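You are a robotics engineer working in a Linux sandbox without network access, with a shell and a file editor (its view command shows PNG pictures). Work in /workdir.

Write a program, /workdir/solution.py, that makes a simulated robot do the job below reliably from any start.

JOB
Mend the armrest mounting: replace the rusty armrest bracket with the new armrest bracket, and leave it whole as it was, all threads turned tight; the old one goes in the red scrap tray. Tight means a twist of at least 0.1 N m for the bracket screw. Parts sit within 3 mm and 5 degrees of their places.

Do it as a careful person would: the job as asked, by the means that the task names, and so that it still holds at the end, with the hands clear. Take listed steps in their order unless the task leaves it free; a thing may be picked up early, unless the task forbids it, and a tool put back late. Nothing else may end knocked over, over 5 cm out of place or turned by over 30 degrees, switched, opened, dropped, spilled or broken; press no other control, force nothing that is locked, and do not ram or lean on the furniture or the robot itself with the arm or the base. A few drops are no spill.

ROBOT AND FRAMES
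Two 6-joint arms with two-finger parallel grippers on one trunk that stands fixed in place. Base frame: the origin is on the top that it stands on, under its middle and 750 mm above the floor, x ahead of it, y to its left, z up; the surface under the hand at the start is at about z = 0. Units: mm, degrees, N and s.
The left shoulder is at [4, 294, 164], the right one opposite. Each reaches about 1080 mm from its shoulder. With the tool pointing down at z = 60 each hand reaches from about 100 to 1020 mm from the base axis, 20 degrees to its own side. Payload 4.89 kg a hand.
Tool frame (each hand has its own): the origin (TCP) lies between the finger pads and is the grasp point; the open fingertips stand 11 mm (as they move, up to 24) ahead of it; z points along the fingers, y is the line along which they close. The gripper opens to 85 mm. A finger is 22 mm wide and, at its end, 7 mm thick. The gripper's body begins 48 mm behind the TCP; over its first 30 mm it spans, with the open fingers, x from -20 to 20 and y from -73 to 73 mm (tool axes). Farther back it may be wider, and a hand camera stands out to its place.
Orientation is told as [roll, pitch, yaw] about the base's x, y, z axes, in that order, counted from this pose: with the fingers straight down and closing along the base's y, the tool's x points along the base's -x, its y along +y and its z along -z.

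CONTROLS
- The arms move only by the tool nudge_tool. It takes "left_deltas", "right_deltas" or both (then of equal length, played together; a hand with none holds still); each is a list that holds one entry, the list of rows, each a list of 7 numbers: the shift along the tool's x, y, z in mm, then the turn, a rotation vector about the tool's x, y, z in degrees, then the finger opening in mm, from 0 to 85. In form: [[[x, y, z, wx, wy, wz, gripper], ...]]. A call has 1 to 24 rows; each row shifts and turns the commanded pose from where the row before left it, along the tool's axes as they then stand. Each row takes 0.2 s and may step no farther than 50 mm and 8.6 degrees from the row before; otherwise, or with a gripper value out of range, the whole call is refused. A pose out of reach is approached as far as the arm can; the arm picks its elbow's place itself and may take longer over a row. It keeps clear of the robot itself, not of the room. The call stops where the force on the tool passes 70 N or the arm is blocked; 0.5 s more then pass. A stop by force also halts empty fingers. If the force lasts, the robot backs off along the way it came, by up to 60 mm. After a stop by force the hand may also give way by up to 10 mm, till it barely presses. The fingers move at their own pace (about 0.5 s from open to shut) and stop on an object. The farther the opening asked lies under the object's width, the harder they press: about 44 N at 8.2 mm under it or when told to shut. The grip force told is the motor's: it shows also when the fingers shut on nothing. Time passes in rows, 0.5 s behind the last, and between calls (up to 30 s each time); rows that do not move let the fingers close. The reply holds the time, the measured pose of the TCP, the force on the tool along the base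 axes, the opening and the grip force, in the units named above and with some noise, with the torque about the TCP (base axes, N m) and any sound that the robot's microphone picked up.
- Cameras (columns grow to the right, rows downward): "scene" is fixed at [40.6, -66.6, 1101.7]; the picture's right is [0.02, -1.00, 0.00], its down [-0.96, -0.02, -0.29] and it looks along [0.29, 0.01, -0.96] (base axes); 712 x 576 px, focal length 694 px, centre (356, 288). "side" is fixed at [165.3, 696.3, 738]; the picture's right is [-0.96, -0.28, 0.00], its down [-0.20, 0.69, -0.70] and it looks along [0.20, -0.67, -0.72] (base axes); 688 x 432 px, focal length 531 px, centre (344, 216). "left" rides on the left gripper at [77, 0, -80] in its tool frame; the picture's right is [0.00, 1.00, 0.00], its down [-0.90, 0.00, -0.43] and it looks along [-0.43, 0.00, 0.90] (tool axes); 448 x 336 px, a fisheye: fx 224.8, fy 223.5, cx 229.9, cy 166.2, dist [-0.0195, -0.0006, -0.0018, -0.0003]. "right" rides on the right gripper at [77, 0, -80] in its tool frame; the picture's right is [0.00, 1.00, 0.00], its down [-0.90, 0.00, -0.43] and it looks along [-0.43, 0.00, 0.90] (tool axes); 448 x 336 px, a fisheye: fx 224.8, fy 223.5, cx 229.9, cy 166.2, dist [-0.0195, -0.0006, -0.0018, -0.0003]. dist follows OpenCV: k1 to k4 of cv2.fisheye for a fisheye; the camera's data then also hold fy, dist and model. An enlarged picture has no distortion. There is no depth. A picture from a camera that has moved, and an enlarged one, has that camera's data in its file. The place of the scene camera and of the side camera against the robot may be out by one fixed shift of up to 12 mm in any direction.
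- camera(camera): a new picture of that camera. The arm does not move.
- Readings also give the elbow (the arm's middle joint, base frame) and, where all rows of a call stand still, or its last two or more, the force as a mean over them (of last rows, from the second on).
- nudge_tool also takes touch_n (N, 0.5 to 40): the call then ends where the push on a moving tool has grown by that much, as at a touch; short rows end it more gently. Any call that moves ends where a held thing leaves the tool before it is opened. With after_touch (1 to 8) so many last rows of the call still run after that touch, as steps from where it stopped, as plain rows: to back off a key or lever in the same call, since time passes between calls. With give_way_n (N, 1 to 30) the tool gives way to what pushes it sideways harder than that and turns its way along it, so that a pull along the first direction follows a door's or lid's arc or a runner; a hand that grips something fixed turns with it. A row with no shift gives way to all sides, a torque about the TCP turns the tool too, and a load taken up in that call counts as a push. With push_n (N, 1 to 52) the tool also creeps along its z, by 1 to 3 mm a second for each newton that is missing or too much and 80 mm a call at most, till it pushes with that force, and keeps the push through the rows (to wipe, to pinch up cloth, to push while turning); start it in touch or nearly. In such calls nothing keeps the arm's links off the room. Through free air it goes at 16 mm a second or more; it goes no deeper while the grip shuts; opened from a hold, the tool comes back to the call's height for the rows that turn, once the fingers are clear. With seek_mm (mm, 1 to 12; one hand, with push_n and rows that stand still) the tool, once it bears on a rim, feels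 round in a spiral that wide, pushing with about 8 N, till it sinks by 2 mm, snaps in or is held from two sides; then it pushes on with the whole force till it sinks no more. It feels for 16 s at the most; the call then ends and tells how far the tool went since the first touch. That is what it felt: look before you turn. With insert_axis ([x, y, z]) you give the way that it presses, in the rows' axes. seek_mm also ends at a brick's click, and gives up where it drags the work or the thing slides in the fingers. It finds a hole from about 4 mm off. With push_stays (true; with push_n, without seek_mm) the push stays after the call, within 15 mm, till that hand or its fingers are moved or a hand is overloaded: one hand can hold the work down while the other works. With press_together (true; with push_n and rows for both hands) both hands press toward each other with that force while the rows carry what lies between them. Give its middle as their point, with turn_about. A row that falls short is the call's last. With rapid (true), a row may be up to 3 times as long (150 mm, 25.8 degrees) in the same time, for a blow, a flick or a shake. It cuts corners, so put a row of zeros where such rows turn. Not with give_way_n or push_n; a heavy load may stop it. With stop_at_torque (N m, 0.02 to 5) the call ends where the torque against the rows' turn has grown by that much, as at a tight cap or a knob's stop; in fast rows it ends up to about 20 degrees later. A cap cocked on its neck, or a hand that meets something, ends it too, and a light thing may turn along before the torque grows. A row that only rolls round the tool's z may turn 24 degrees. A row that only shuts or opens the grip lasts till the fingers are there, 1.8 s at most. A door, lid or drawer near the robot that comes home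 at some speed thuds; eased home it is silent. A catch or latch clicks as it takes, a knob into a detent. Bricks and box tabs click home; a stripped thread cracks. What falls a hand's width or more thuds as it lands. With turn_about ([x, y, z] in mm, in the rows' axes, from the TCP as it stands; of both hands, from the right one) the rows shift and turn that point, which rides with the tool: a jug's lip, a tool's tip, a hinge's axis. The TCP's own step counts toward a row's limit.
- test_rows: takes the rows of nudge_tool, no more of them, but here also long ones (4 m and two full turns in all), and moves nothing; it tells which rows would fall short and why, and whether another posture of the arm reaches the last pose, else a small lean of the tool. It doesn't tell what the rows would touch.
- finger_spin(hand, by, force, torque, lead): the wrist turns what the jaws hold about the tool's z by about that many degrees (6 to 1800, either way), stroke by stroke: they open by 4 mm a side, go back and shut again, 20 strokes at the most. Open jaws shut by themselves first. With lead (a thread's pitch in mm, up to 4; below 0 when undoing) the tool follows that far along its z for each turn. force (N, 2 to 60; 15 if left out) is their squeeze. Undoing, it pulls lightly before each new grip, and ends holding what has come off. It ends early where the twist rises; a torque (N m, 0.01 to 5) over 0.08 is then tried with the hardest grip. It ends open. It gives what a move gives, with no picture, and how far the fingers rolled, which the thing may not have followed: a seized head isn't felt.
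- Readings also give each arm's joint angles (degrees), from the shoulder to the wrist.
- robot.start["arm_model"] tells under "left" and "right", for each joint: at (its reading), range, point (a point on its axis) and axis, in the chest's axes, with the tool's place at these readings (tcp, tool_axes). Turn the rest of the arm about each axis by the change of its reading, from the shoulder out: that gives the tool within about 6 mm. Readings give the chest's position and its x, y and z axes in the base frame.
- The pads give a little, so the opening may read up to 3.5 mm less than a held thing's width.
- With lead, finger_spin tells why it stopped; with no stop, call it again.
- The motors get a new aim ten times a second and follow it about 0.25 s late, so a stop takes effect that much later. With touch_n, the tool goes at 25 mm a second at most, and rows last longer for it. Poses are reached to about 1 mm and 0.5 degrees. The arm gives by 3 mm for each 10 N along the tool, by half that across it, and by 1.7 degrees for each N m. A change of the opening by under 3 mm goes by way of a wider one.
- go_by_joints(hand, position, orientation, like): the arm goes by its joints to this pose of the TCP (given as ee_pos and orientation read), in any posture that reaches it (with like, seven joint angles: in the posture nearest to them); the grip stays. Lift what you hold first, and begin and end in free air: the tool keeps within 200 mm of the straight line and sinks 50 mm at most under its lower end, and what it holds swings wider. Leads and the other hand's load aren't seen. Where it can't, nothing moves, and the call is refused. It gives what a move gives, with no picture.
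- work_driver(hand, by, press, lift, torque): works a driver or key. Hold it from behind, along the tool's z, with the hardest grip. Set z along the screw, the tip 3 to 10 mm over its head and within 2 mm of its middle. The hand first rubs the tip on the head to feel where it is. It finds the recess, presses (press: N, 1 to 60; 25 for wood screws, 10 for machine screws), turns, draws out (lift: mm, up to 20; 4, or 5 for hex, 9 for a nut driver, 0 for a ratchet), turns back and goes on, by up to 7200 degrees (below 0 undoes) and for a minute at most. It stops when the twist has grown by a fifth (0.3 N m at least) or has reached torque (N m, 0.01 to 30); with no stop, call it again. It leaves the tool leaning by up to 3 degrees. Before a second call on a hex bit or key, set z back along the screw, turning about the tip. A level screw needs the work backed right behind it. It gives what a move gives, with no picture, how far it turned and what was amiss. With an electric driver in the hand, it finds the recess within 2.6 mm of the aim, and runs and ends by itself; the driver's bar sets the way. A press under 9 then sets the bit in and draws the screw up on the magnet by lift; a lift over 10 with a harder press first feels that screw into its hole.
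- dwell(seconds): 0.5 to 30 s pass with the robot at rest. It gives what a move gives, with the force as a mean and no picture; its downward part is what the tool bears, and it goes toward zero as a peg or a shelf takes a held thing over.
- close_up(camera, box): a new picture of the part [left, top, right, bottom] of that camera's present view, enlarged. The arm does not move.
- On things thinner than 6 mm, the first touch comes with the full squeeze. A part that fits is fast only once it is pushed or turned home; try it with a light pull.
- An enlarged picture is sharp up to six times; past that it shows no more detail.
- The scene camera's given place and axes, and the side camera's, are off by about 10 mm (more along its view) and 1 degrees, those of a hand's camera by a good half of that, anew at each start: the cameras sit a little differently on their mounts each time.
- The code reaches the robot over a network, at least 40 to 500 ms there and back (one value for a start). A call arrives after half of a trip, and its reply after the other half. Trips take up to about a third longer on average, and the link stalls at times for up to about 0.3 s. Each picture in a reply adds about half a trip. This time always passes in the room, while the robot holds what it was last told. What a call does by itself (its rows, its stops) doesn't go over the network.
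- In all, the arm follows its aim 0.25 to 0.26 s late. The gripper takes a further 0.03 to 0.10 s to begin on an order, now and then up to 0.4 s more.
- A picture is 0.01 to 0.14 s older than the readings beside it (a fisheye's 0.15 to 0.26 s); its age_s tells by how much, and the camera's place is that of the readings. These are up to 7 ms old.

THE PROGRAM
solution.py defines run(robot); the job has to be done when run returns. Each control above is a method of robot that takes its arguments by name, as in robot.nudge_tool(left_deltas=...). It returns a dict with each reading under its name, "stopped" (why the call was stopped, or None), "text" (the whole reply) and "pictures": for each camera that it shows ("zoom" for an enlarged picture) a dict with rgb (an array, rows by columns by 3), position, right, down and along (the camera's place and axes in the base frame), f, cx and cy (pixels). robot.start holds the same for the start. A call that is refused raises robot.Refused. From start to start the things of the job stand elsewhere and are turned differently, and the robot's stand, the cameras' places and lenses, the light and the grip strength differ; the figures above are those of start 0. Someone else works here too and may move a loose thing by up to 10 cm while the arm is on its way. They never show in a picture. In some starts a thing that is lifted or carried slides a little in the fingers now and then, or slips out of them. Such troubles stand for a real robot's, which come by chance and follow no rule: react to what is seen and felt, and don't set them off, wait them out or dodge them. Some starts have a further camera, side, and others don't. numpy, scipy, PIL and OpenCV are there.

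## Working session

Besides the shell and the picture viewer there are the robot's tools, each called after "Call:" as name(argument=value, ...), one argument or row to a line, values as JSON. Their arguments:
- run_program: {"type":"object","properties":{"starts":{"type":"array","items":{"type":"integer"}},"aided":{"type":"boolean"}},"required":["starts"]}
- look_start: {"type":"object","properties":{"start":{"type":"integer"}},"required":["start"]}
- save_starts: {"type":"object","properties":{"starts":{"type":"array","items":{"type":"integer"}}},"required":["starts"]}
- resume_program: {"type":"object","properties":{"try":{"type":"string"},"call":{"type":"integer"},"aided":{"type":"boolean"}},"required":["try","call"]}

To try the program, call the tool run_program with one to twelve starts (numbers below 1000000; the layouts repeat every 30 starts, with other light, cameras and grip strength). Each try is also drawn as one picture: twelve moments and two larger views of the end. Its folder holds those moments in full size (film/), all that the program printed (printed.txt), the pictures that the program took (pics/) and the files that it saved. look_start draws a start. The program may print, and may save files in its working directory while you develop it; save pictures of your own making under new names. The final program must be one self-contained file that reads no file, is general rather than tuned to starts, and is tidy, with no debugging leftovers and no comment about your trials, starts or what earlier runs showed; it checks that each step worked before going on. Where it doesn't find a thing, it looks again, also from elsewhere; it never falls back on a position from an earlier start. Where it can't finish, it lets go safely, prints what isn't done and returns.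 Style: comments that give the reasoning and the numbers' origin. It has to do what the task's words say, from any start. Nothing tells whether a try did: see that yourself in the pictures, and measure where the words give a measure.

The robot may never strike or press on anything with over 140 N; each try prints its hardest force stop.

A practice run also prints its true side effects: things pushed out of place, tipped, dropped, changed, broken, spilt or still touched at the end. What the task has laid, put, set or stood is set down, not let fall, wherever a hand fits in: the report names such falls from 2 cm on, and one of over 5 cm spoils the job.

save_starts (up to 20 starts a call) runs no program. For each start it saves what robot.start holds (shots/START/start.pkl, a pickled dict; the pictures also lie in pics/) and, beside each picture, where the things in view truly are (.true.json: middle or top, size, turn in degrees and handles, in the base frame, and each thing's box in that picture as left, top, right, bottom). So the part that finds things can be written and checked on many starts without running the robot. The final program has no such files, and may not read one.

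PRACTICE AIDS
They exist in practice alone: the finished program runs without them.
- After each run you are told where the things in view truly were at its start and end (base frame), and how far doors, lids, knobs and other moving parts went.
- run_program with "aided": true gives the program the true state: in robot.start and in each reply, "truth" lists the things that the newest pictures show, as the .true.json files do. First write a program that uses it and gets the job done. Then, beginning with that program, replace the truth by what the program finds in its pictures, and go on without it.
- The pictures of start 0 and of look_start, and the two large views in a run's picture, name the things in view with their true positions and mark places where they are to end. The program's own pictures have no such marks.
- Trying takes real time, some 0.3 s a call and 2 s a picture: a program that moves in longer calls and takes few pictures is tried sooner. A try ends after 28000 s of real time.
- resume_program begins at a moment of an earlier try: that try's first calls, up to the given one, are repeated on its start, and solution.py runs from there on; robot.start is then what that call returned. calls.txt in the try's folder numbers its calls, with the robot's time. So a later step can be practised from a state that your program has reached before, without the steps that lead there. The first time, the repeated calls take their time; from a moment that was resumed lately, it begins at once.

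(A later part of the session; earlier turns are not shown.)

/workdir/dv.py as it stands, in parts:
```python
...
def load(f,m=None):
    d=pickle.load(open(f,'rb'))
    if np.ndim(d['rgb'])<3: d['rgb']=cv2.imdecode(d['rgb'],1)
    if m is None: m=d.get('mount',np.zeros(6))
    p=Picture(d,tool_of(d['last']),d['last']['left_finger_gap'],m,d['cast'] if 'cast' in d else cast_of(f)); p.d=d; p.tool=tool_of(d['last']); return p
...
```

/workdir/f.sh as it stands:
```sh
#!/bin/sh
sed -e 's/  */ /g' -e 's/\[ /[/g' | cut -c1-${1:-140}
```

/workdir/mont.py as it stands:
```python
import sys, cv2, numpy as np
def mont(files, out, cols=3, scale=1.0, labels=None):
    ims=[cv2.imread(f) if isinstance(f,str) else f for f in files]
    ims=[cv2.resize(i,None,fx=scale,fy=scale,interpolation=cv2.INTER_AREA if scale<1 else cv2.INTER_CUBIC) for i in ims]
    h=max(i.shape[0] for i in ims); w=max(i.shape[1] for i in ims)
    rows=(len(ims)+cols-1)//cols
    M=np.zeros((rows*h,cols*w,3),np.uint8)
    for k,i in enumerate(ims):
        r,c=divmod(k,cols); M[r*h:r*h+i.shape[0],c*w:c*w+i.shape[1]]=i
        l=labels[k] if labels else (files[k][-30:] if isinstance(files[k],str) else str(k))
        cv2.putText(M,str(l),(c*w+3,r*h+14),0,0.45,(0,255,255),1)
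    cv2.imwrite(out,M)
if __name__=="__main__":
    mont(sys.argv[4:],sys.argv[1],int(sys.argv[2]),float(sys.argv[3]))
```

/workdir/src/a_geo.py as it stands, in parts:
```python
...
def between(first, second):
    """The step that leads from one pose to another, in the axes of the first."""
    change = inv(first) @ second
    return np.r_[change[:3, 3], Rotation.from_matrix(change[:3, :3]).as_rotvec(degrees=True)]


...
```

Call:
run_program(
  starts=[0,1,2,3,4,5,6,7,8,9,10,11],
  aided=true,
)

```text
start 0: the program ran to its end; ended at 282 s after 213 calls; force stops 0; side effects: none; picture: runs/045_start0/film.png
truly, at the start (base frame, mm): armrest bracket middle [304.0, 89.0, 37.0], turned -105.0 degrees; armrest bracket middle [405.0, -430.0, 79.0], turned 90.0 degrees; screw cover middle [405.0, -95.0, 84.0], turned -90.0 degrees; screw cover middle [405.0, -405.0, 84.0], turned -90.0 degrees; rusty armrest bracket middle [405.0, -70.0, 79.0], turned -90.0 degrees; scrap top [243.0, 256.0, 4.0], turned -90.0 degrees; typist seat middle [405.0, -250.0, 43.0], turned -90.0 degrees; seat leaflet middle [628.0, 211.0, 133.0], turned -91.0 degrees; screw block middle [465.0, 90.0, 6.0], turned -90.0 degrees; bracket rest middle [304.0, 89.0, 14.0], turned -105.0 degrees; electric cross screwdriver middle [263.0, 429.0, 159.0], turned 15.0 degrees; cross screwdriver middle [344.0, 450.0, 101.0], turned 15.0 degrees; red scrap tray middle [243.0, 256.0, 13.0], turned -90.0 degrees
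truly, at the end (base frame, mm): armrest bracket middle [304.0, 89.0, 37.0], turned -105.0 degrees; armrest bracket middle [405.0, -430.0, 79.0], turned 90.0 degrees; bracket screw middle [421.0, -287.0, 74.0], turned -95.0 degrees; bracket screw middle [405.0, -95.0, 78.0], turned 19.0 degrees; bracket screw middle [471.0, -95.0, 78.0], turned -145.0 degrees; screw cover middle [446.0, -205.0, 79.0], turned -90.0 degrees; screw cover middle [405.0, -405.0, 84.0], turned -90.0 degrees; rusty armrest bracket middle [405.0, -70.0, 79.0], turned -90.0 degrees; scrap top [243.0, 256.0, 4.0], turned -90.0 degrees; typist seat middle [405.0, -250.0, 43.0], turned -90.0 degrees
truly, parts that move: way bar (green end pushed in: it drives in; red: o slides from -5 (shut) to 5 (open) mm: -5 at the start, -5 to -5 on the way, -5 at the end; electric cross screwdriver shaft turns from 0 (shut) to 360 (open) degrees: 0 at the start, 0 to 14806.8 on the way, 14806.7 at the end
trouble: it is out of reach   [t 264, call 174]
trouble: it is out of reach   [t 267, call 180]
trouble: it is out of reach   [t 270, call 186]
trouble: it is out of reach   [t 273, call 192]
trouble: it is out of reach   [t 275, call 198]
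trouble: it is out of reach   [t 277, call 204]
trouble: it is out of reach   [t 279, call 210]
stopped: it is out of reach   [t 281, call 212]
not done: screw 1 taken out; drop; screw 2 taken out; drop; screw 3 taken out   [t 281, call 212]

start 1: the program ran to its end; ended at 614 s after 400 calls; force stops 0; side effects: none; picture: runs/045_start1/film.png
truly, at the start (base frame, mm): armrest bracket middle [264.0, 203.0, 37.0], turned -116.0 degrees; armrest bracket middle [405.0, -330.0, 79.0], turned 90.0 degrees; screw cover middle [405.0, 5.0, 84.0], turned -90.0 degrees; screw cover middle [405.0, -305.0, 84.0], turned -90.0 degrees; rusty armrest bracket middle [405.0, 30.0, 79.0], turned -90.0 degrees; scrap top [333.0, 404.0, 4.0], turned -90.0 degrees; seat leaflet middle [601.0, 339.0, 133.0], turned -92.0 degrees; screw block middle [465.0, 190.0, 6.0], turned -90.0 degrees; typist seat middle [405.0, -150.0, 43.0], turned -90.0 degrees; cross screwdriver middle [423.0, 536.0, 101.0], turned -1.0 degrees; electric cross screwdriver middle [339.0, 538.0, 159.0], turned -1.0 degrees; red scrap tray middle [333.0, 404.0, 13.0], turned -90.0 degrees; bracket rest middle [264.0, 203.0, 14.0], turned -116.0 degrees; way bar (green end pushed in: it drives in; red: o middle [339.0, 543.0, 108.0], slid to -5.0 (shut -5.0, open 5.0); tool block middle [382.0, 536.0, 35.0], turned -1.0 degrees; electric cross screwdriver shaft middle [339.0, 537.0, 55.0], turned to 0.0 degrees (shut 0.0, open 360.0)
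truly, at the end (base frame, mm): armrest bracket middle [264.0, 203.0, 37.0], turned -116.0 degrees; armrest bracket middle [405.0, -330.0, 79.0], turned 90.0 degrees; bracket screw middle [460.0, 190.0, 12.0], turned -71.0 degrees; bracket screw middle [459.0, 154.0, 12.0], turned 93.0 degrees; screw cover middle [445.0, -106.0, 79.0], turned -90.0 degrees; screw cover middle [405.0, -305.0, 84.0], turned -90.0 degrees; rusty armrest bracket middle [405.0, 30.0, 79.0], turned -90.0 degrees; scrap top [333.0, 404.0, 4.0], turned -90.0 degrees; screw block middle [460.0, 190.0, 6.0], turned -92.0 degrees; seat leaflet middle [604.0, 339.0, 133.0], turned -91.0 degrees; bracket rest middle [264.0, 203.0, 14.0], turned -116.0 degrees; red scrap tray middle [333.0, 404.0, 13.0], turned -90.0 degrees; typist seat middle [405.0, -150.0, 43.0], turned -90.0 degrees; electric cross screwdriver middle [341.0, 535.0, 159.0], turned -1.0 degrees; cross screwdriver middle [423.0, 536.0, 101.0], turned -1.0 degrees; way bar (green end pushed in: it drives in; red: o middle [341.0, 541.0, 109.0], slid to -5.0 (shut -5.0, open 5.0)
truly, parts that move: way bar (green end pushed in: it drives in; red: o slides from -5 (shut) to 5 (open) mm: -5 at the start, -5 to -5 on the way, -5 at the end; electric cross screwdriver shaft turns from 0 (shut) to 360 (open) degrees: 0 at the start, 0 to 17216.2 on the way, 17216.2 at the end
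trouble: the fingers met something on the way to the screw   [t 251, call 158]

start 2: the program ran to its end; ended at 724 s after 449 calls; force stops 0; side effects: none; picture: runs/045_start2/film.png
truly, at the start (base frame, mm): armrest bracket middle [219.0, 197.0, 37.0], turned -54.0 degrees; armrest bracket middle [405.0, -330.0, 79.0], turned 90.0 degrees; screw cover middle [405.0, 5.0, 84.0], turned -90.0 degrees; screw cover middle [405.0, -305.0, 84.0], turned -90.0 degrees; rusty armrest bracket middle [405.0, 30.0, 79.0], turned -90.0 degrees; scrap top [353.0, 395.0, 4.0], turned -92.0 degrees; seat leaflet middle [622.0, 325.0, 133.0], turned -91.0 degrees; typist seat middle [405.0, -150.0, 43.0], turned -90.0 degrees; cross screwdriver middle [361.0, 528.0, 101.0], turned -7.0 degrees; screw block middle [465.0, 190.0, 6.0], turned -90.0 degrees; electric cross screwdriver middle [278.0, 539.0, 159.0], turned -7.0 degrees; red scrap tray middle [353.0, 395.0, 13.0], turned -92.0 degrees
truly, at the end (base frame, mm): armrest bracket middle [219.0, 197.0, 37.0], turned -54.0 degrees; armrest bracket middle [405.0, -329.0, 79.0], turned 90.0 degrees; bracket screw middle [467.0, 156.0, 12.0], turned 18.0 degrees; screw cover middle [445.0, -103.0, 79.0], turned -90.0 degrees; screw cover middle [405.0, -304.0, 84.0], turned -90.0 degrees; rusty armrest bracket middle [405.0, 31.0, 79.0], turned -91.0 degrees; scrap top [353.0, 395.0, 4.0], turned -92.0 degrees; screw block middle [466.0, 190.0, 6.0], turned -90.0 degrees; seat leaflet middle [622.0, 325.0, 133.0], turned -91.0 degrees; bracket rest middle [219.0, 197.0, 14.0], turned -54.0 degrees; red scrap tray middle [353.0, 395.0, 13.0], turned -92.0 degrees; typist seat middle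 [405.0, -149.0, 43.0], turned -90.0 degrees; cross screwdriver middle [361.0, 530.0, 101.0], turned -7.0 degrees; electric cross screwdriver middle [279.0, 539.0, 159.0], turned -7.0 degrees
truly, parts that move: way bar (green end pushed in: it drives in; red: o slides from -5 (shut) to 5 (open) mm: -5 at the start, -5 to -5 on the way, -5 at the end; electric cross screwdriver shaft turns from 0 (shut) to 360 (open) degrees: 0 at the start, 0 to 15470.2 on the way, 15470 at the end
trouble: the hand has not got to where it was sent   [t 64, call 46]
trouble: the fingers shut to 4 mm, not on the screw   [t 268, call 164]

start 3: the program ran to its end; ended at 310 s after 214 calls; force stops 0; side effects: none; picture: runs/045_start3/film.png
truly, at the start (base frame, mm): armrest bracket middle [239.0, 84.0, 37.0], turned -63.0 degrees; armrest bracket middle [355.0, -430.0, 79.0], turned 90.0 degrees; screw cover middle [355.0, -95.0, 84.0], turned -90.0 degrees; screw cover middle [355.0, -405.0, 84.0], turned -90.0 degrees; rusty armrest bracket middle [355.0, -70.0, 79.0], turned -90.0 degrees; scrap top [248.0, 299.0, 4.0], turned -94.0 degrees; seat leaflet middle [563.0, 253.0, 133.0], turned -85.0 degrees; screw block middle [415.0, 90.0, 6.0], turned -90.0 degrees; typist seat middle [355.0, -250.0, 43.0], turned -90.0 degrees; bracket rest middle [239.0, 84.0, 14.0], turned -63.0 degrees; cross screwdriver middle [364.0, 447.0, 101.0], turned 1.0 degrees
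truly, at the end (base frame, mm): armrest bracket middle [239.0, 84.0, 37.0], turned -63.0 degrees; armrest bracket middle [355.0, -430.0, 79.0], turned 90.0 degrees; bracket screw middle [392.0, -294.0, 74.0], turned -78.0 degrees; bracket screw middle [355.0, -95.0, 78.0], turned -105.0 degrees; bracket screw middle [421.0, -95.0, 78.0], turned -50.0 degrees; screw cover middle [395.0, -205.0, 79.0], turned -90.0 degrees; screw cover middle [355.0, -405.0, 84.0], turned -90.0 degrees; rusty armrest bracket middle [355.0, -70.0, 79.0], turned -90.0 degrees; scrap top [248.0, 299.0, 4.0], turned -94.0 degrees; typist seat middle [355.0, -250.0, 43.0], turned -90.0 degrees
truly, parts that move: way bar (green end pushed in: it drives in; red: o slides from -5 (shut) to 5 (open) mm: -5 at the start, -5 to -5 on the way, -5 at the end; electric cross screwdriver shaft turns from 0 (shut) to 360 (open) degrees: 0 at the start, -0.2 to 14921 on the way, 14921 at the end
trouble: the hand has not got to where it was sent   [t 120, call 81]
trouble: it is out of reach   [t 284, call 175]
trouble: it is out of reach   [t 288, call 181]
trouble: it is out of reach   [t 292, call 187]
trouble: it is out of reach   [t 296, call 193]
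trouble: it is out of reach   [t 300, call 199]
trouble: it is out of reach   [t 303, call 205]
trouble: it is out of reach   [t 306, call 211]
stopped: it is out of reach   [t 309, call 213]
not done: screw 1 taken out; drop; screw 2 taken out; drop; screw 3 taken out   [t 309, call 213]

start 4: the program ran to its end; ended at 588 s after 358 calls; force stops 0; side effects: none; picture: runs/045_start4/film.png
truly, at the start (base frame, mm): armrest bracket middle [323.0, 178.0, 37.0], turned -82.0 degrees; armrest bracket middle [405.0, -330.0, 79.0], turned 90.0 degrees; screw cover middle [405.0, 5.0, 84.0], turned -90.0 degrees; screw cover middle [405.0, -305.0, 84.0], turned -90.0 degrees; rusty armrest bracket middle [405.0, 30.0, 79.0], turned -90.0 degrees; scrap top [349.0, 358.0, 4.0], turned -85.0 degrees; seat leaflet middle [606.0, 354.0, 133.0], turned -89.0 degrees; cross screwdriver middle [422.0, 529.0, 101.0], turned -11.0 degrees; typist seat middle [405.0, -150.0, 43.0], turned -90.0 degrees; electric cross screwdriver middle [340.0, 546.0, 159.0], turned -11.0 degrees; screw block middle [465.0, 190.0, 6.0], turned -90.0 degrees; way bar (green end pushed in: it drives in; red: o middle [341.0, 550.0, 108.0], slid to -5.0 (shut -5.0, open 5.0); tool block middle [382.0, 537.0, 35.0], turned -11.0 degrees; red scrap tray middle [349.0, 358.0, 13.0], turned -85.0 degrees; electric cross screwdriver shaft middle [340.0, 545.0, 55.0], turned to 0.0 degrees (shut 0.0, open 360.0)
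truly, at the end (base frame, mm): armrest bracket middle [323.0, 178.0, 37.0], turned -82.0 degrees; armrest bracket middle [405.0, -330.0, 79.0], turned 90.0 degrees; bracket screw middle [465.0, 156.0, 12.0], turned -28.0 degrees; screw cover middle [445.0, -105.0, 79.0], turned -90.0 degrees; screw cover middle [405.0, -305.0, 84.0], turned -90.0 degrees; rusty armrest bracket middle [404.0, 30.0, 79.0], turned -90.0 degrees; scrap top [349.0, 358.0, 4.0], turned -85.0 degrees; screw block middle [465.0, 191.0, 6.0], turned -90.0 degrees; seat leaflet middle [606.0, 354.0, 133.0], turned -89.0 degrees; bracket rest middle [323.0, 178.0, 14.0], turned -82.0 degrees; red scrap tray middle [349.0, 358.0, 13.0], turned -85.0 degrees; typist seat middle [405.0, -150.0, 43.0], turned -90.0 degrees; cross screwdriver middle [422.0, 529.0, 101.0], turned -11.0 degrees; electric cross screwdriver middle [342.0, 542.0, 159.0], turned -11.0 degrees
truly, parts that move: way bar (green end pushed in: it drives in; red: o slides from -5 (shut) to 5 (open) mm: -5 at the start, -5 to -5 on the way, -5 at the end; electric cross screwdriver shaft turns from 0 (shut) to 360 (open) degrees: 0 at the start, 0 to 15237.6 on the way, 15237.6 at the end

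start 5: the program ran to its end; ended at 351 s after 229 calls; force stops 0; side effects: none; picture: runs/045_start5/film.png
truly, at the start (base frame, mm): armrest bracket middle [239.0, 49.0, 37.0], turned -89.0 degrees; armrest bracket middle [405.0, -430.0, 79.0], turned 90.0 degrees; screw cover middle [405.0, -95.0, 84.0], turned -90.0 degrees; screw cover middle [405.0, -405.0, 84.0], turned -90.0 degrees; rusty armrest bracket middle [405.0, -70.0, 79.0], turned -90.0 degrees; scrap top [359.0, 264.0, 4.0], turned -77.0 degrees; seat leaflet middle [620.0, 207.0, 133.0], turned -88.0 degrees; screw block middle [465.0, 90.0, 6.0], turned -90.0 degrees; typist seat middle [405.0, -250.0, 43.0], turned -90.0 degrees; red scrap tray middle [359.0, 264.0, 13.0], turned -77.0 degrees
truly, at the end (base frame, mm): armrest bracket middle [239.0, 49.0, 37.0], turned -89.0 degrees; armrest bracket middle [405.0, -430.0, 79.0], turned 90.0 degrees; bracket screw middle [427.0, -286.0, 74.0], turned 45.0 degrees; bracket screw middle [404.0, -95.0, 78.0], turned -72.0 degrees; bracket screw middle [471.0, -95.0, 78.0], turned 8.0 degrees; screw cover middle [445.0, -205.0, 79.0], turned -90.0 degrees; screw cover middle [405.0, -405.0, 84.0], turned -90.0 degrees; rusty armrest bracket middle [405.0, -70.0, 79.0], turned -90.0 degrees; scrap top [359.0, 264.0, 4.0], turned -77.0 degrees; typist seat middle [405.0, -250.0, 43.0], turned -90.0 degrees
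truly, parts that move: way bar (green end pushed in: it drives in; red: o slides from -5 (shut) to 5 (open) mm: -5 at the start, -5 to -5 on the way, -5 at the end; electric cross screwdriver shaft turns from 0 (shut) to 360 (open) degrees: 0 at the start, 0 to 15415.4 on the way, 15415.4 at the end
trouble: the fingers met something on the way to the screw   [t 274, call 162]
trouble: it is out of reach   [t 328, call 196]
trouble: it is out of reach   [t 332, call 202]
trouble: it is out of reach   [t 336, call 208]
trouble: it is out of reach   [t 340, call 214]
trouble: it is out of reach   [t 344, call 220]
trouble: it is out of reach   [t 347, call 226]
stopped: it is out of reach   [t 350, call 228]
not done: screw 1 taken out; drop; screw 2 taken out; drop; screw 3 taken out   [t 350, call 228]

start 6: the program ran to its end; ended at 669 s after 433 calls; force stops 0; side effects: none; picture: runs/045_start6/film.png
truly, at the start (base frame, mm): armrest bracket middle [231.0, 154.0, 37.0], turned -103.0 degrees; armrest bracket middle [405.0, -380.0, 79.0], turned 90.0 degrees; screw cover middle [405.0, -45.0, 84.0], turned -90.0 degrees; screw cover middle [405.0, -355.0, 84.0], turned -90.0 degrees; rusty armrest bracket middle [405.0, -20.0, 79.0], turned -90.0 degrees; scrap top [329.0, 334.0, 4.0], turned -96.0 degrees; seat leaflet middle [619.0, 329.0, 133.0], turned -91.0 degrees; typist seat middle [405.0, -200.0, 43.0], turned -90.0 degrees; screw block middle [465.0, 140.0, 6.0], turned -90.0 degrees; red scrap tray middle [329.0, 334.0, 13.0], turned -96.0 degrees; cross screwdriver middle [322.0, 487.0, 101.0], turned -1.0 degrees
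truly, at the end (base frame, mm): armrest bracket middle [231.0, 154.0, 37.0], turned -103.0 degrees; armrest bracket middle [405.0, -380.0, 79.0], turned 90.0 degrees; bracket screw middle [465.0, 106.0, 12.0], turned -160.0 degrees; screw cover middle [446.0, -154.0, 79.0], turned -90.0 degrees; screw cover middle [405.0, -355.0, 84.0], turned -90.0 degrees; rusty armrest bracket middle [404.0, -20.0, 79.0], turned -89.0 degrees; scrap top [329.0, 334.0, 4.0], turned -96.0 degrees; screw block middle [463.0, 139.0, 6.0], turned -89.0 degrees; seat leaflet middle [619.0, 329.0, 133.0], turned -91.0 degrees; bracket rest middle [231.0, 154.0, 14.0], turned -103.0 degrees; red scrap tray middle [329.0, 334.0, 13.0], turned -96.0 degrees; typist seat middle [405.0, -200.0, 43.0], turned -90.0 degrees; cross screwdriver middle [322.0, 487.0, 101.0], turned -1.0 degrees
truly, parts that move: way bar (green end pushed in: it drives in; red: o slides from -5 (shut) to 5 (open) mm: -5 at the start, -5 to -5 on the way, -5 at the end; electric cross screwdriver shaft turns from 0 (shut) to 360 (open) degrees: 0 at the start, 0 to 15128 on the way, 15128 at the end
trouble: the fingers met something on the way to the screw   [t 410, call 256]
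trouble: the fingers met something on the way to the screw   [t 438, call 277]
trouble: the fingers met something on the way to the screw   [t 468, call 298]

start 7: the program ran to its end; ended at 564 s after 385 calls; force stops 0; side effects: none; picture: runs/045_start7/film.png
truly, at the start (base frame, mm): armrest bracket middle [271.0, 208.0, 37.0], turned -105.0 degrees; armrest bracket middle [405.0, -330.0, 79.0], turned 90.0 degrees; screw cover middle [405.0, 5.0, 84.0], turned -90.0 degrees; screw cover middle [405.0, -305.0, 84.0], turned -90.0 degrees; rusty armrest bracket middle [405.0, 30.0, 79.0], turned -90.0 degrees; scrap top [345.0, 410.0, 4.0], turned -90.0 degrees; seat leaflet middle [602.0, 339.0, 133.0], turned -89.0 degrees; cross screwdriver middle [427.0, 553.0, 101.0], turned 3.0 degrees; typist seat middle [405.0, -150.0, 43.0], turned -90.0 degrees; electric cross screwdriver middle [343.0, 551.0, 159.0], turned 3.0 degrees; way bar (green end pushed in: it drives in; red: o middle [343.0, 555.0, 108.0], slid to -5.0 (shut -5.0, open 5.0); screw block middle [465.0, 190.0, 6.0], turned -90.0 degrees; tool block middle [386.0, 551.0, 35.0], turned 3.0 degrees; electric cross screwdriver shaft middle [343.0, 550.0, 55.0], turned to 0.0 degrees (shut 0.0, open 360.0); red scrap tray middle [345.0, 410.0, 13.0], turned -90.0 degrees
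truly, at the end (base frame, mm): armrest bracket middle [271.0, 208.0, 37.0], turned -105.0 degrees; armrest bracket middle [405.0, -330.0, 79.0], turned 90.0 degrees; bracket screw middle [466.0, 223.0, 12.0], turned -138.0 degrees; bracket screw middle [464.0, 190.0, 12.0], turned 160.0 degrees; bracket screw middle [465.0, 155.0, 12.0], turned -39.0 degrees; screw cover middle [445.0, -105.0, 79.0], turned -90.0 degrees; screw cover middle [405.0, -305.0, 84.0], turned -90.0 degrees; rusty armrest bracket middle [405.0, 30.0, 79.0], turned -90.0 degrees; scrap top [345.0, 410.0, 4.0], turned -90.0 degrees; screw block middle [465.0, 189.0, 6.0], turned -90.0 degrees; seat leaflet middle [603.0, 339.0, 133.0], turned -88.0 degrees; bracket rest middle [271.0, 208.0, 14.0], turned -105.0 degrees; red scrap tray middle [345.0, 410.0, 13.0], turned -90.0 degrees; typist seat middle [405.0, -150.0, 43.0], turned -90.0 degrees; electric cross screwdriver middle [345.0, 551.0, 159.0], turned 2.0 degrees; cross screwdriver middle [427.0, 553.0, 101.0], turned 3.0 degrees
truly, parts that move: way bar (green end pushed in: it drives in; red: o slides from -5 (shut) to 5 (open) mm: -5 at the start, -5 to -5 on the way, -5 at the end; electric cross screwdriver shaft turns from 0 (shut) to 360 (open) degrees: 0 at the start, -0.1 to 15067.9 on the way, 15067.9 at the end

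start 8: the program ran to its end; ended at 468 s after 310 calls; force stops 0; side effects: none; picture: runs/045_start8/film.png
truly, at the start (base frame, mm): armrest bracket middle [206.0, 109.0, 37.0], turned -98.0 degrees; armrest bracket middle [355.0, -380.0, 79.0], turned 90.0 degrees; screw cover middle [355.0, -45.0, 84.0], turned -90.0 degrees; screw cover middle [355.0, -355.0, 84.0], turned -90.0 degrees; rusty armrest bracket middle [355.0, -20.0, 79.0], turned -90.0 degrees; scrap top [289.0, 337.0, 4.0], turned -94.0 degrees; seat leaflet middle [561.0, 327.0, 133.0], turned -93.0 degrees; screw block middle [415.0, 140.0, 6.0], turned -90.0 degrees; typist seat middle [355.0, -200.0, 43.0], turned -90.0 degrees
truly, at the end (base frame, mm): armrest bracket middle [206.0, 109.0, 37.0], turned -98.0 degrees; armrest bracket middle [355.0, -380.0, 79.0], turned 90.0 degrees; bracket screw middle [440.0, 141.0, 4.0], turned 58.0 degrees; bracket screw middle [355.0, -45.0, 78.0], turned 78.0 degrees; bracket screw middle [421.0, -45.0, 78.0], turned 130.0 degrees; screw cover middle [396.0, -156.0, 79.0], turned -90.0 degrees; screw cover middle [355.0, -355.0, 84.0], turned -90.0 degrees; rusty armrest bracket middle [355.0, -20.0, 79.0], turned -90.0 degrees; scrap top [289.0, 337.0, 4.0], turned -94.0 degrees; screw block middle [414.0, 141.0, 6.0], turned -90.0 degrees; seat leaflet middle [573.0, 327.0, 133.0], turned -91.0 degrees; bracket rest middle [206.0, 109.0, 14.0], turned -98.0 degrees; red scrap tray middle [289.0, 337.0, 13.0], turned -94.0 degrees; cross screwdriver middle [335.0, 482.0, 101.0], turned 3.0 degrees; electric cross screwdriver middle [254.0, 480.0, 159.0], turned 3.0 degrees; typist seat middle [355.0, -200.0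, 43.0], turned -90.0 degrees
truly, parts that move: way bar (green end pushed in: it drives in; red: o slides from -5 (shut) to 5 (open) mm: -5 at the start, -5 to -5 on the way, -5 at the end; electric cross screwdriver shaft turns from 0 (shut) to 360 (open) degrees: 0 at the start, -0.2 to 15006.6 on the way, 15006.6 at the end
trouble: the fingers met something on the way to the screw   [t 266, call 166]
trouble: the fingers met something on the way to the screw   [t 297, call 188]
trouble: the fingers met something on the way to the screw   [t 329, call 210]
trouble: the fingers met something on the way to the screw   [t 357, call 231]
trouble: the fingers met something on the way to the screw   [t 405, call 263]
trouble: the fingers met something on the way to the screw   [t 434, call 285]
trouble: the fingers met something on the way to the screw   [t 463, call 307]
stopped: the fingers met something on the way to the screw   [t 466, call 309]
not done: screw 1 taken out; drop; screw 2 taken out; drop; screw 3 taken out   [t 466, call 309]

start 9: the program ran to its end; ended at 555 s after 380 calls; force stops 0; side effects: none; picture: runs/045_start9/film.png
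truly, at the start (base frame, mm): armrest bracket middle [207.0, 192.0, 37.0], turned -94.0 degrees; armrest bracket middle [405.0, -330.0, 79.0], turned 90.0 degrees; screw cover middle [405.0, 5.0, 84.0], turned -90.0 degrees; screw cover middle [405.0, -305.0, 84.0], turned -90.0 degrees; rusty armrest bracket middle [405.0, 30.0, 79.0], turned -90.0 degrees; scrap top [359.0, 397.0, 4.0], turned -93.0 degrees; typist seat middle [405.0, -150.0, 43.0], turned -90.0 degrees; seat leaflet middle [614.0, 368.0, 133.0], turned -90.0 degrees; screw block middle [465.0, 190.0, 6.0], turned -90.0 degrees; cross screwdriver middle [434.0, 525.0, 101.0], turned 0.0 degrees; electric cross screwdriver middle [350.0, 525.0, 159.0], turned 0.0 degrees; red scrap tray middle [359.0, 397.0, 13.0], turned -93.0 degrees; way bar (green end pushed in: it drives in; red: o middle [350.0, 530.0, 108.0], slid to -5.0 (shut -5.0, open 5.0)
truly, at the end (base frame, mm): armrest bracket middle [207.0, 192.0, 37.0], turned -94.0 degrees; armrest bracket middle [405.0, -329.0, 79.0], turned 90.0 degrees; bracket screw middle [465.0, 190.0, 12.0], turned 107.0 degrees; bracket screw middle [464.0, 156.0, 12.0], turned -64.0 degrees; screw cover middle [445.0, -104.0, 79.0], turned -90.0 degrees; screw cover middle [405.0, -304.0, 84.0], turned -90.0 degrees; rusty armrest bracket middle [405.0, 31.0, 79.0], turned -90.0 degrees; scrap top [359.0, 397.0, 4.0], turned -93.0 degrees; screw block middle [465.0, 190.0, 6.0], turned -90.0 degrees; seat leaflet middle [617.0, 369.0, 133.0], turned -90.0 degrees; bracket rest middle [207.0, 192.0, 14.0], turned -94.0 degrees; red scrap tray middle [359.0, 397.0, 13.0], turned -93.0 degrees; cross screwdriver middle [434.0, 525.0, 101.0], turned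 0.0 degrees; electric cross screwdriver middle [353.0, 527.0, 159.0], turned 0.0 degrees; typist seat middle [405.0, -149.0, 43.0], turned -90.0 degrees; way bar (green end pushed in: it drives in; red: o middle [352.0, 531.0, 108.0], slid to -5.0 (shut -5.0, open 5.0)
truly, parts that move: way bar (green end pushed in: it drives in; red: o slides from -5 (shut) to 5 (open) mm: -5 at the start, -5 to -5 on the way, -5 at the end; electric cross screwdriver shaft turns from 0 (shut) to 360 (open) degrees: 0 at the start, 0 to 14717.1 on the way, 14717.1 at the end

start 10: the program ran to its end; ended at 305 s after 212 calls; force stops 0; side effects: none; picture: runs/045_start10/film.png
truly, at the start (base frame, mm): armrest bracket middle [251.0, 97.0, 37.0], turned -97.0 degrees; armrest bracket middle [405.0, -430.0, 79.0], turned 90.0 degrees; screw cover middle [405.0, -95.0, 84.0], turned -90.0 degrees; screw cover middle [405.0, -405.0, 84.0], turned -90.0 degrees; rusty armrest bracket middle [405.0, -70.0, 79.0], turned -90.0 degrees; scrap top [256.0, 260.0, 4.0], turned -93.0 degrees; seat leaflet middle [625.0, 218.0, 133.0], turned -91.0 degrees; screw block middle [465.0, 90.0, 6.0], turned -90.0 degrees; typist seat middle [405.0, -250.0, 43.0], turned -90.0 degrees; cross screwdriver middle [398.0, 422.0, 101.0], turned -15.0 degrees; electric cross screwdriver middle [317.0, 445.0, 159.0], turned -15.0 degrees; bracket rest middle [251.0, 97.0, 14.0], turned -97.0 degrees
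truly, at the end (base frame, mm): armrest bracket middle [251.0, 97.0, 37.0], turned -97.0 degrees; armrest bracket middle [405.0, -430.0, 79.0], turned 90.0 degrees; bracket screw middle [428.0, -294.0, 74.0], turned 137.0 degrees; bracket screw middle [405.0, -94.0, 78.0], turned -172.0 degrees; bracket screw middle [471.0, -94.0, 78.0], turned -123.0 degrees; screw cover middle [446.0, -203.0, 79.0], turned -90.0 degrees; screw cover middle [405.0, -405.0, 84.0], turned -90.0 degrees; rusty armrest bracket middle [405.0, -70.0, 79.0], turned -90.0 degrees; scrap top [256.0, 260.0, 4.0], turned -93.0 degrees; typist seat middle [405.0, -250.0, 43.0], turned -90.0 degrees
truly, parts that move: way bar (green end pushed in: it drives in; red: o slides from -5 (shut) to 5 (open) mm: -5 at the start, -5 to -5 on the way, -5 at the end; electric cross screwdriver shaft turns from 0 (shut) to 360 (open) degrees: 0 at the start, 0 to 17336 on the way, 17335.8 at the end
trouble: it is out of reach   [t 281, call 173]
trouble: it is out of reach   [t 285, call 179]
trouble: it is out of reach   [t 288, call 185]
trouble: it is out of reach   [t 292, call 191]
trouble: it is out of reach   [t 296, call 197]
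trouble: it is out of reach   [t 298, call 203]
trouble: it is out of reach   [t 301, call 209]
stopped: it is out of reach   [t 304, call 211]
not done: screw 1 taken out; drop; screw 2 taken out; drop; screw 3 taken out   [t 304, call 211]

start 11: the program ran to its end; ended at 423 s after 295 calls; force stops 0; side effects: none; picture: runs/045_start11/film.png
truly, at the start (base frame, mm): armrest bracket middle [236.0, 76.0, 37.0], turned -110.0 degrees; armrest bracket middle [405.0, -430.0, 79.0], turned 90.0 degrees; screw cover middle [405.0, -95.0, 84.0], turned -90.0 degrees; screw cover middle [405.0, -405.0, 84.0], turned -90.0 degrees; rusty armrest bracket middle [405.0, -70.0, 79.0], turned -90.0 degrees; scrap top [258.0, 315.0, 4.0], turned -96.0 degrees; screw block middle [465.0, 90.0, 6.0], turned -90.0 degrees; seat leaflet middle [612.0, 281.0, 133.0], turned -90.0 degrees; typist seat middle [405.0, -250.0, 43.0], turned -90.0 degrees; bracket rest middle [236.0, 76.0, 14.0], turned -110.0 degrees; cross screwdriver middle [408.0, 457.0, 101.0], turned -2.0 degrees
truly, at the end (base frame, mm): armrest bracket middle [236.0, 76.0, 37.0], turned -110.0 degrees; armrest bracket middle [405.0, -430.0, 79.0], turned 90.0 degrees; bracket screw middle [441.0, 67.0, 4.0], turned 125.0 degrees; bracket screw middle [405.0, -95.0, 78.0], turned -98.0 degrees; screw cover middle [446.0, -205.0, 79.0], turned -90.0 degrees; screw cover middle [405.0, -405.0, 84.0], turned -90.0 degrees; rusty armrest bracket middle [405.0, -70.0, 79.0], turned -90.0 degrees; scrap top [258.0, 315.0, 4.0], turned -96.0 degrees; screw block middle [465.0, 93.0, 6.0], turned -90.0 degrees; seat leaflet middle [612.0, 281.0, 133.0], turned -90.0 degrees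; bracket rest middle [236.0, 76.0, 14.0], turned -110.0 degrees; typist seat middle [405.0, -250.0, 43.0], turned -90.0 degrees; red scrap tray middle [258.0, 315.0, 13.0], turned -96.0 degrees; cross screwdriver middle [408.0, 457.0, 101.0], turned -2.0 degrees; electric cross screwdriver middle [325.0, 461.0, 159.0], turned -2.0 degrees
truly, parts that move: way bar (green end pushed in: it drives in; red: o slides from -5 (shut) to 5 (open) mm: -5 at the start, -5 to -5 on the way, -5 at the end; electric cross screwdriver shaft turns from 0 (shut) to 360 (open) degrees: 0 at the start, 0 to 14525 on the way, 14524.9 at the end
trouble: the fingers met something on the way to the screw   [t 241, call 161]
trouble: the fingers met something on the way to the screw   [t 271, call 183]
trouble: the fingers met something on the way to the screw   [t 300, call 204]
trouble: the fingers met something on the way to the screw   [t 330, call 226]
trouble: the fingers met something on the way to the screw   [t 359, call 248]
trouble: the fingers met something on the way to the screw   [t 390, call 270]
trouble: the fingers met something on the way to the screw   [t 418, call 292]
stopped: the fingers met something on the way to the screw   [t 421, call 294]
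not done: screw 1 taken out; drop; screw 2 taken out; drop; screw 3 taken out   [t 421, call 294]
```

```bash
cd /workdir; for s in 0 8 11; do echo == $s; awk '/dropped/{f=1} f' runs/045_start$s/dev.txt | ./f.sh 150 | head -42; done
```

```text
== 0
 dropped 0 452 72
done: drop [t 219, call 140]
 -- recover t 219.2 call 140
 p041 BRASS OK [458.7 17.9 5.8] tilt 75 to -70 err [1.2 -0.9 -0.2] tilt 75
 touch t 248.8 [457.1, 18.6, 26.6] [-0.1, -25.1, -70.1] F [0.4, 0.4, 0.4] T [0.02, 0.01, -0.04] gap 19.0 
 grip t 250.6 [458.3, 18.8, 27.5] [-0.1, -25.1, -70.1] F [-0.3, 0.6, 0.2] T [0.01, 0.03, -0.01] gap 10.8 
 -- lay_out t 253.2 call 165
 touch t 261.1 [425.5, -289.6, 99.9] [0.2, 0.1, 0.1] F [-0.3, -0.4, -0.1] T [-0.03, -0.05, 0.0] gap 10.8 
 -- recover t 263.7 call 170
trouble: it is out of reach [t 264, call 174]
 -- recover t 266.7 call 176
trouble: it is out of reach [t 267, call 180]
 -- recover t 269.7 call 182
trouble: it is out of reach [t 270, call 186]
 -- recover t 272.7 call 188
trouble: it is out of reach [t 273, call 192]
 -- recover t 275.3 call 194
trouble: it is out of reach [t 275, call 198]
 -- recover t 277.3 call 200
trouble: it is out of reach [t 277, call 204]
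 -- recover t 279.3 call 206
trouble: it is out of reach [t 279, call 210]
stopped: it is out of reach [t 281, call 212]
not done: screw 1 taken out; drop; screw 2 taken out; drop; screw 3 taken out [t 281, call 212]
== 8
 dropped 0 453 136
done: drop [t 223, call 137]
 -- recover t 222.9 call 137
 p038 BRASS NONE [237. 111.3 48.1] tilt 0 to -180 
 p041 BRASS OK [433.4 142.7 5.9] tilt 75 to -20 err [0.2 -0.8 -0. ] tilt 74
 touch t 266.0 [441.7, 139.5, 36.0] [0.0, 0.0, -20.1] F [0.6, 0.3, 0.4] T [-0.02, -0.01, -0.02] gap 19.6 
trouble: the fingers met something on the way to the screw [t 266, call 166]
 -- recover t 268.9 call 168
 p046 BRASS OK [433.6 142.8 5.8] tilt 75 to -20 err [0.4 -0.7 -0.2] tilt 74
 touch t 296.8 [432.4, 142.6, 38.3] [-0.1, -25.3, -20.1] F [-0.3, -0.4, 0.8] T [-0.01, 0.01, -0.01] gap 18.6 
trouble: the fingers met something on the way to the screw [t 297, call 188]
 -- recover t 299.7 call 190
 p051 BRASS OK [433.6 142.8 5.8] tilt 75 to -20 err [0.4 -0.7 -0.1] tilt 74
 touch t 328.8 [436.0, 141.6, 36.2] [0.2, 0.1, -19.7] F [-0.2, 0.3, 4.0] T [-0.06, 0.05, 0.0] gap 19.6 
trouble: the fingers met something on the way to the screw [t 329, call 210]
 -- recover t 331.7 call 212
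 p056 BRASS OK [433.5 142.8 5.9] tilt 75 to -20 err [0.3 -0.7 -0.1] tilt 74
 touch t 356.8 [442.7, 146.3, 42.5] [-0.1, 0.0, 70.1] F [0.5, -0.6, 1.2] T [0.0, -0.01, 0.01] gap 23.1 
trouble: the fingers met something on the way to the screw [t 357, call 231]
 -- recover t 359.5 call 233
 p061 BRASS NONE [254.7 134.9 118.8] tilt 0 to -180 
 p064 BRASS OK [433.5 142.9 6. ] tilt 75 to -20 err [0.3 -0.6 0. ] tilt 74
 touch t 404.9 [438.5, 141.8, 37.0] [-0.3, 25.2, -20.0] F [0.3, -0.6, 2.6] T [-0.09, 0.02, -0.03] gap 19.7 
trouble: the fingers met something on the way to the screw [t 405, call 263]
 -- recover t 407.9 call 265
 p069 BRASS OK [433.4 142.7 5.7] tilt 75 to -20 err [0.2 -0.8 -0.2] tilt 74
 touch t 433.7 [440.6, 139.5, 35.8] [0.0, -0.1, 70.0] F [0.4, -0.5, 0.3] T [-0.02, 0.02, 0.0] gap 22.9 
trouble: the fingers met something on the way to the screw [t 434, call 285]
 -- recover t 436.4 call 287
 p074 BRASS OK [433.6 142.9 5.9] tilt 75 to -20 err [0.4 -0.6 0. ] tilt 74
 touch t 463.2 [439.0, 134.5, 35.9] [0.1, 0.0, 70.1] F [0.1, -0.2, 0.6] T [0.04, 0.03, -0.03] gap 22.9 
trouble: the fingers met something on the way to the screw [t 463, call 307]
stopped: the fingers met something on the way to the screw [t 466, call 309]
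not done: screw 1 taken out; drop; screw 2 taken out; drop; screw 3 taken out [t 466, call 309]
== 11
 dropped 0 447 72
done: drop [t 217, call 142]
 -- recover t 217.3 call 142
 p043 BRASS OK [435.9 61.5 5.7] tilt 75 to 50 err [-0.4 0. -0.3] tilt 74
 touch t 241.1 [440.4, 66.4, 38.5] [0.0, 24.7, 49.7] F [0.2, 0.5, 0.9] T [0.0, -0.07, -0.03] gap 19.2 
trouble: the fingers met something on the way to the screw [t 241, call 161]
 -- recover t 243.9 call 163
 p048 BRASS OK [436. 61.4 6. ] tilt 75 to 50 err [-0.4 -0.1 0. ] tilt 74
 touch t 271.4 [435.8, 69.6, 35.7] [0.5, -0.2, -39.9] F [-0.3, 0.4, 1.6] T [0.01, -0.02, -0.01] gap 23.6 
trouble: the fingers met something on the way to the screw [t 271, call 183]
 -- recover t 274.1 call 185
 p053 BRASS OK [436.1 61.3 5.8] tilt 75 to 50 err [-0.3 -0.1 -0.2] tilt 74
 touch t 300.1 [442.8, 65.2, 38.4] [0.0, 25.1, -40.1] F [0.2, -0.4, 1.2] T [0.03, -0.02, 0.01] gap 23.2 
trouble: the fingers met something on the way to the screw [t 300, call 204]
 -- recover t 302.8 call 206
 p058 BRASS OK [435.9 61.4 5.9] tilt 75 to 50 err [-0.5 -0. -0. ] tilt 74
 touch t 329.8 [442.3, 68.0, 35.9] [0.4, -0.1, -40.1] F [0.5, 0.9, 0.2] T [0.04, -0.03, 0.0] gap 23.1 
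trouble: the fingers met something on the way to the screw [t 330, call 226]
 -- recover t 332.3 call 228
 p063 BRASS OK [435.8 61.3 6. ] tilt 75 to 50 err [-0.5 -0.2 0. ] tilt 74
 touch t 359.4 [444.6, 62.9, 35.7] [0.5, -0.1, -40.0] F [-0.1, 0.2, 0.8] T [0.0, -0.03, -0.01] gap 23.3 
trouble: the fingers met something on the way to the screw [t 359, call 248]
 -- recover t 362.2 call 250
 p068 BRASS OK [436. 61.4 5.9] tilt 75 to 50 err [-0.4 -0.1 0. ] tilt 74
 touch t 390.4 [438.3, 69.4, 38.3] [0.4, -25.1, -40.3] F [-1.2, 0.2, 2.1] T [0.01, -0.02, 0.03] gap 23.2 
trouble: the fingers met something on the way to the screw [t 390, call 270]
 -- recover t 393.2 call 272
 p073 BRASS OK [436.1 61.5 5.7] tilt 75 to 50 err [-0.2 0.1 -0.2] tilt 74
 touch t 418.4 [435.4, 59.0, 36.2] [0.0, -0.1, 49.7] F [0.3, -0.2, 2.3] T [-0.04, -0.01, -0.01] gap 19.8 
trouble: the fingers met something on the way to the screw [t 418, call 292]
stopped: the fingers met something on the way to the screw [t 421, call 294]
not done: screw 1 taken out; drop; screw 2 taken out; drop; screw 3 taken out [t 421, call 294]
```

```bash
cd /workdir && for s in 2 3; do echo == $s; grep -B6 -A4 "has not got" runs/045_start$s/dev.txt | ./f.sh 150; done; python3 - <<'E'
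import pickle,numpy as np
from dv import *
np.set_printoptions(precision=1,suppress=True,linewidth=200)
for s,t in ((2,64),(3,120)):
    M=pickle.load(open(f'runs/045_start{s}/moves.pkl','rb'))
    for m in M:
        if t-9<m[8]<t+3: print(s,m[0],m[8],m[5],m[2][:3,3],'->',m[3][:3,3],'got',m[4][:3,3],between(m[4],m[3]))
E
```

```text
== 2
 p012 COVERED OK [405.8 4.6 75. ] -0.2 [0.89, 0.89] [1.0, 1.0] err [0.9 -0.4 0. ] tilt 0/0
 p013 NEW OK [234.5 177.1 31.8] 35.5 [0.94, 0.94] [1.0, 1.0] err [0.9 0.5 -1.9] tilt 0/1
 p014 TRAY OK [354.7 392. 25. ] -1.8 [0.72, 0.75] [1.0] 
 p015 DRIVER NONE [240.3 178.2 226. ] -39.0 [0.25, 0.35] [0.3] 
 p018 DRIVER OK [278.7 539.5 226. ] -7.0 [0.9, 0.9] [1.0] err [0.7 1.5 0. ] tilt None/0
done: the things found [t 57, call 44]
trouble: the hand has not got to where it was sent [t 64, call 46]
 p019 COVERED OK [405.5 5.3 75. ] -0.1 [0.97, 0.97] [1.0, 1.0] err [0.6 0.3 0. ] tilt 0/0
 p020 COVER OK [405.8 5.1 74.3] -0.1 [1.0, 1.0] [1.0] err [0.8 0.2 -1.2] tilt 0/1
 > heard: pop t 76.6
 grip t 76.6 [404.7, 5.8, 103.0] [-0.4, -0.7, 0.0] F [1.4, -2.7, -0.8] T [-0.07, 0.01, -0.01] gap 31.5 
== 3
 touch t 85.6 [394.9, -204.6, 97.2] [-0.5, -0.2, -0.1] F [1.1, 0.1, 0.4] T [0.03, -0.11, 0.0] gap 31.6 
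 release: off [-0.2 0.1 -0. -0.1 -0.2 0.1]
done: the cover taken off [t 88, call 66]
 p024 DRIVER OK [280.2 445.7 226. ] 2.1 [0.87, 0.87] [1.0] err [0.2 0.7 0. ] tilt None/0
 grip t 101.3 [279.9, 444.7, 206.7] [-0.1, -0.2, 2.2] F [0.3, 0.4, 1.0] T [-0.06, 0.02, 0.0] gap 42.1 
 p025 DRIVER OK [421.8 43.2 446.7] 45.0 [0.96, 0.96] [1.0] err [-0.6 -1. 0.7] tilt None/0
trouble: the hand has not got to where it was sent [t 120, call 81]
 p027 RUSTY OK [354.9 -96. 75. ] 0.0 [0.93, 0.93] [1.0, 1.0] err [-0.1 -1. 0. ] tilt 0/0
 p028 DRIVER OK [288.2 -97.9 311.4] -0.2 [0.96, 0.96] [1.0] err [0.5 -0.8 0.4] tilt None/0
 touch t 132.2 [289.0, -96.1, 276.6] [0.2, -0.3, 0.4] F [-0.5, 1.0, -3.4] T [-0.01, 0.0, 0.01] gap 42.1 
 push t 136.9 [289.5, -96.4, 282.8] [0.2, -0.2, 0.4] F [-0.6, 1.3, 9.5] T [0.11, 0.12, -0.02] gap 42.1 
2 left 57.4 17 [337.4 -32.1 417.6] -> [291.  449.9 420.1] got [295.8 452.1 422. ] [ 4.8 -2.2  1.9  0.2  0.1 -0.1]
2 left 63.7 21 [295.8 452.1 422. ] -> [420.3   4.5 185.2] got [409.9   2.2 184.2] [-10.4   2.3  -1.1   0.   -0.3  -0.3]
2 left 64.6 1 [409.9   2.2 184.2] -> [409.9   2.2 184.2] got [410.1   2.4 184.3] [ 0.2 -0.2  0.1 -0.1 -0.  -0. ]
2 left 66.6 6 [410.1   2.4 184.3] -> [410.    2.3 244.2] got [413.9   3.7 244.3] [ 3.9 -1.5  0.1  0.   0.1 -0. ]
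3 left 111.5 20 [279.4 442.6 414. ] -> [419.8  39.8 429.7] got [421.7  43.3 426.8] [ 3.8 -1.2 -2.9 -0.1 -0.1  0.2]
3 right 116.0 15 [ 479.3 -480.4  398.1] -> [338.  -40.9 347.1] got [336.8 -37.6 352.1] [ 5.2 -3.2 -0.5 -0.3 -0.1  0.1]
3 right 120.1 15 [336.8 -37.6 352.1] -> [ 480. -480.  400.] got [ 483.6 -482.9  393.3] [ 3.6  2.9 -6.7  0.1 -0.   0.2]
3 left 121.4 3 [421.7  43.3 426.8] -> [421.7  43.3 456.8] got [421.3  42.6 456.3] [-0.8  0.2 -0.5  0.1  0.  -0. ]
```

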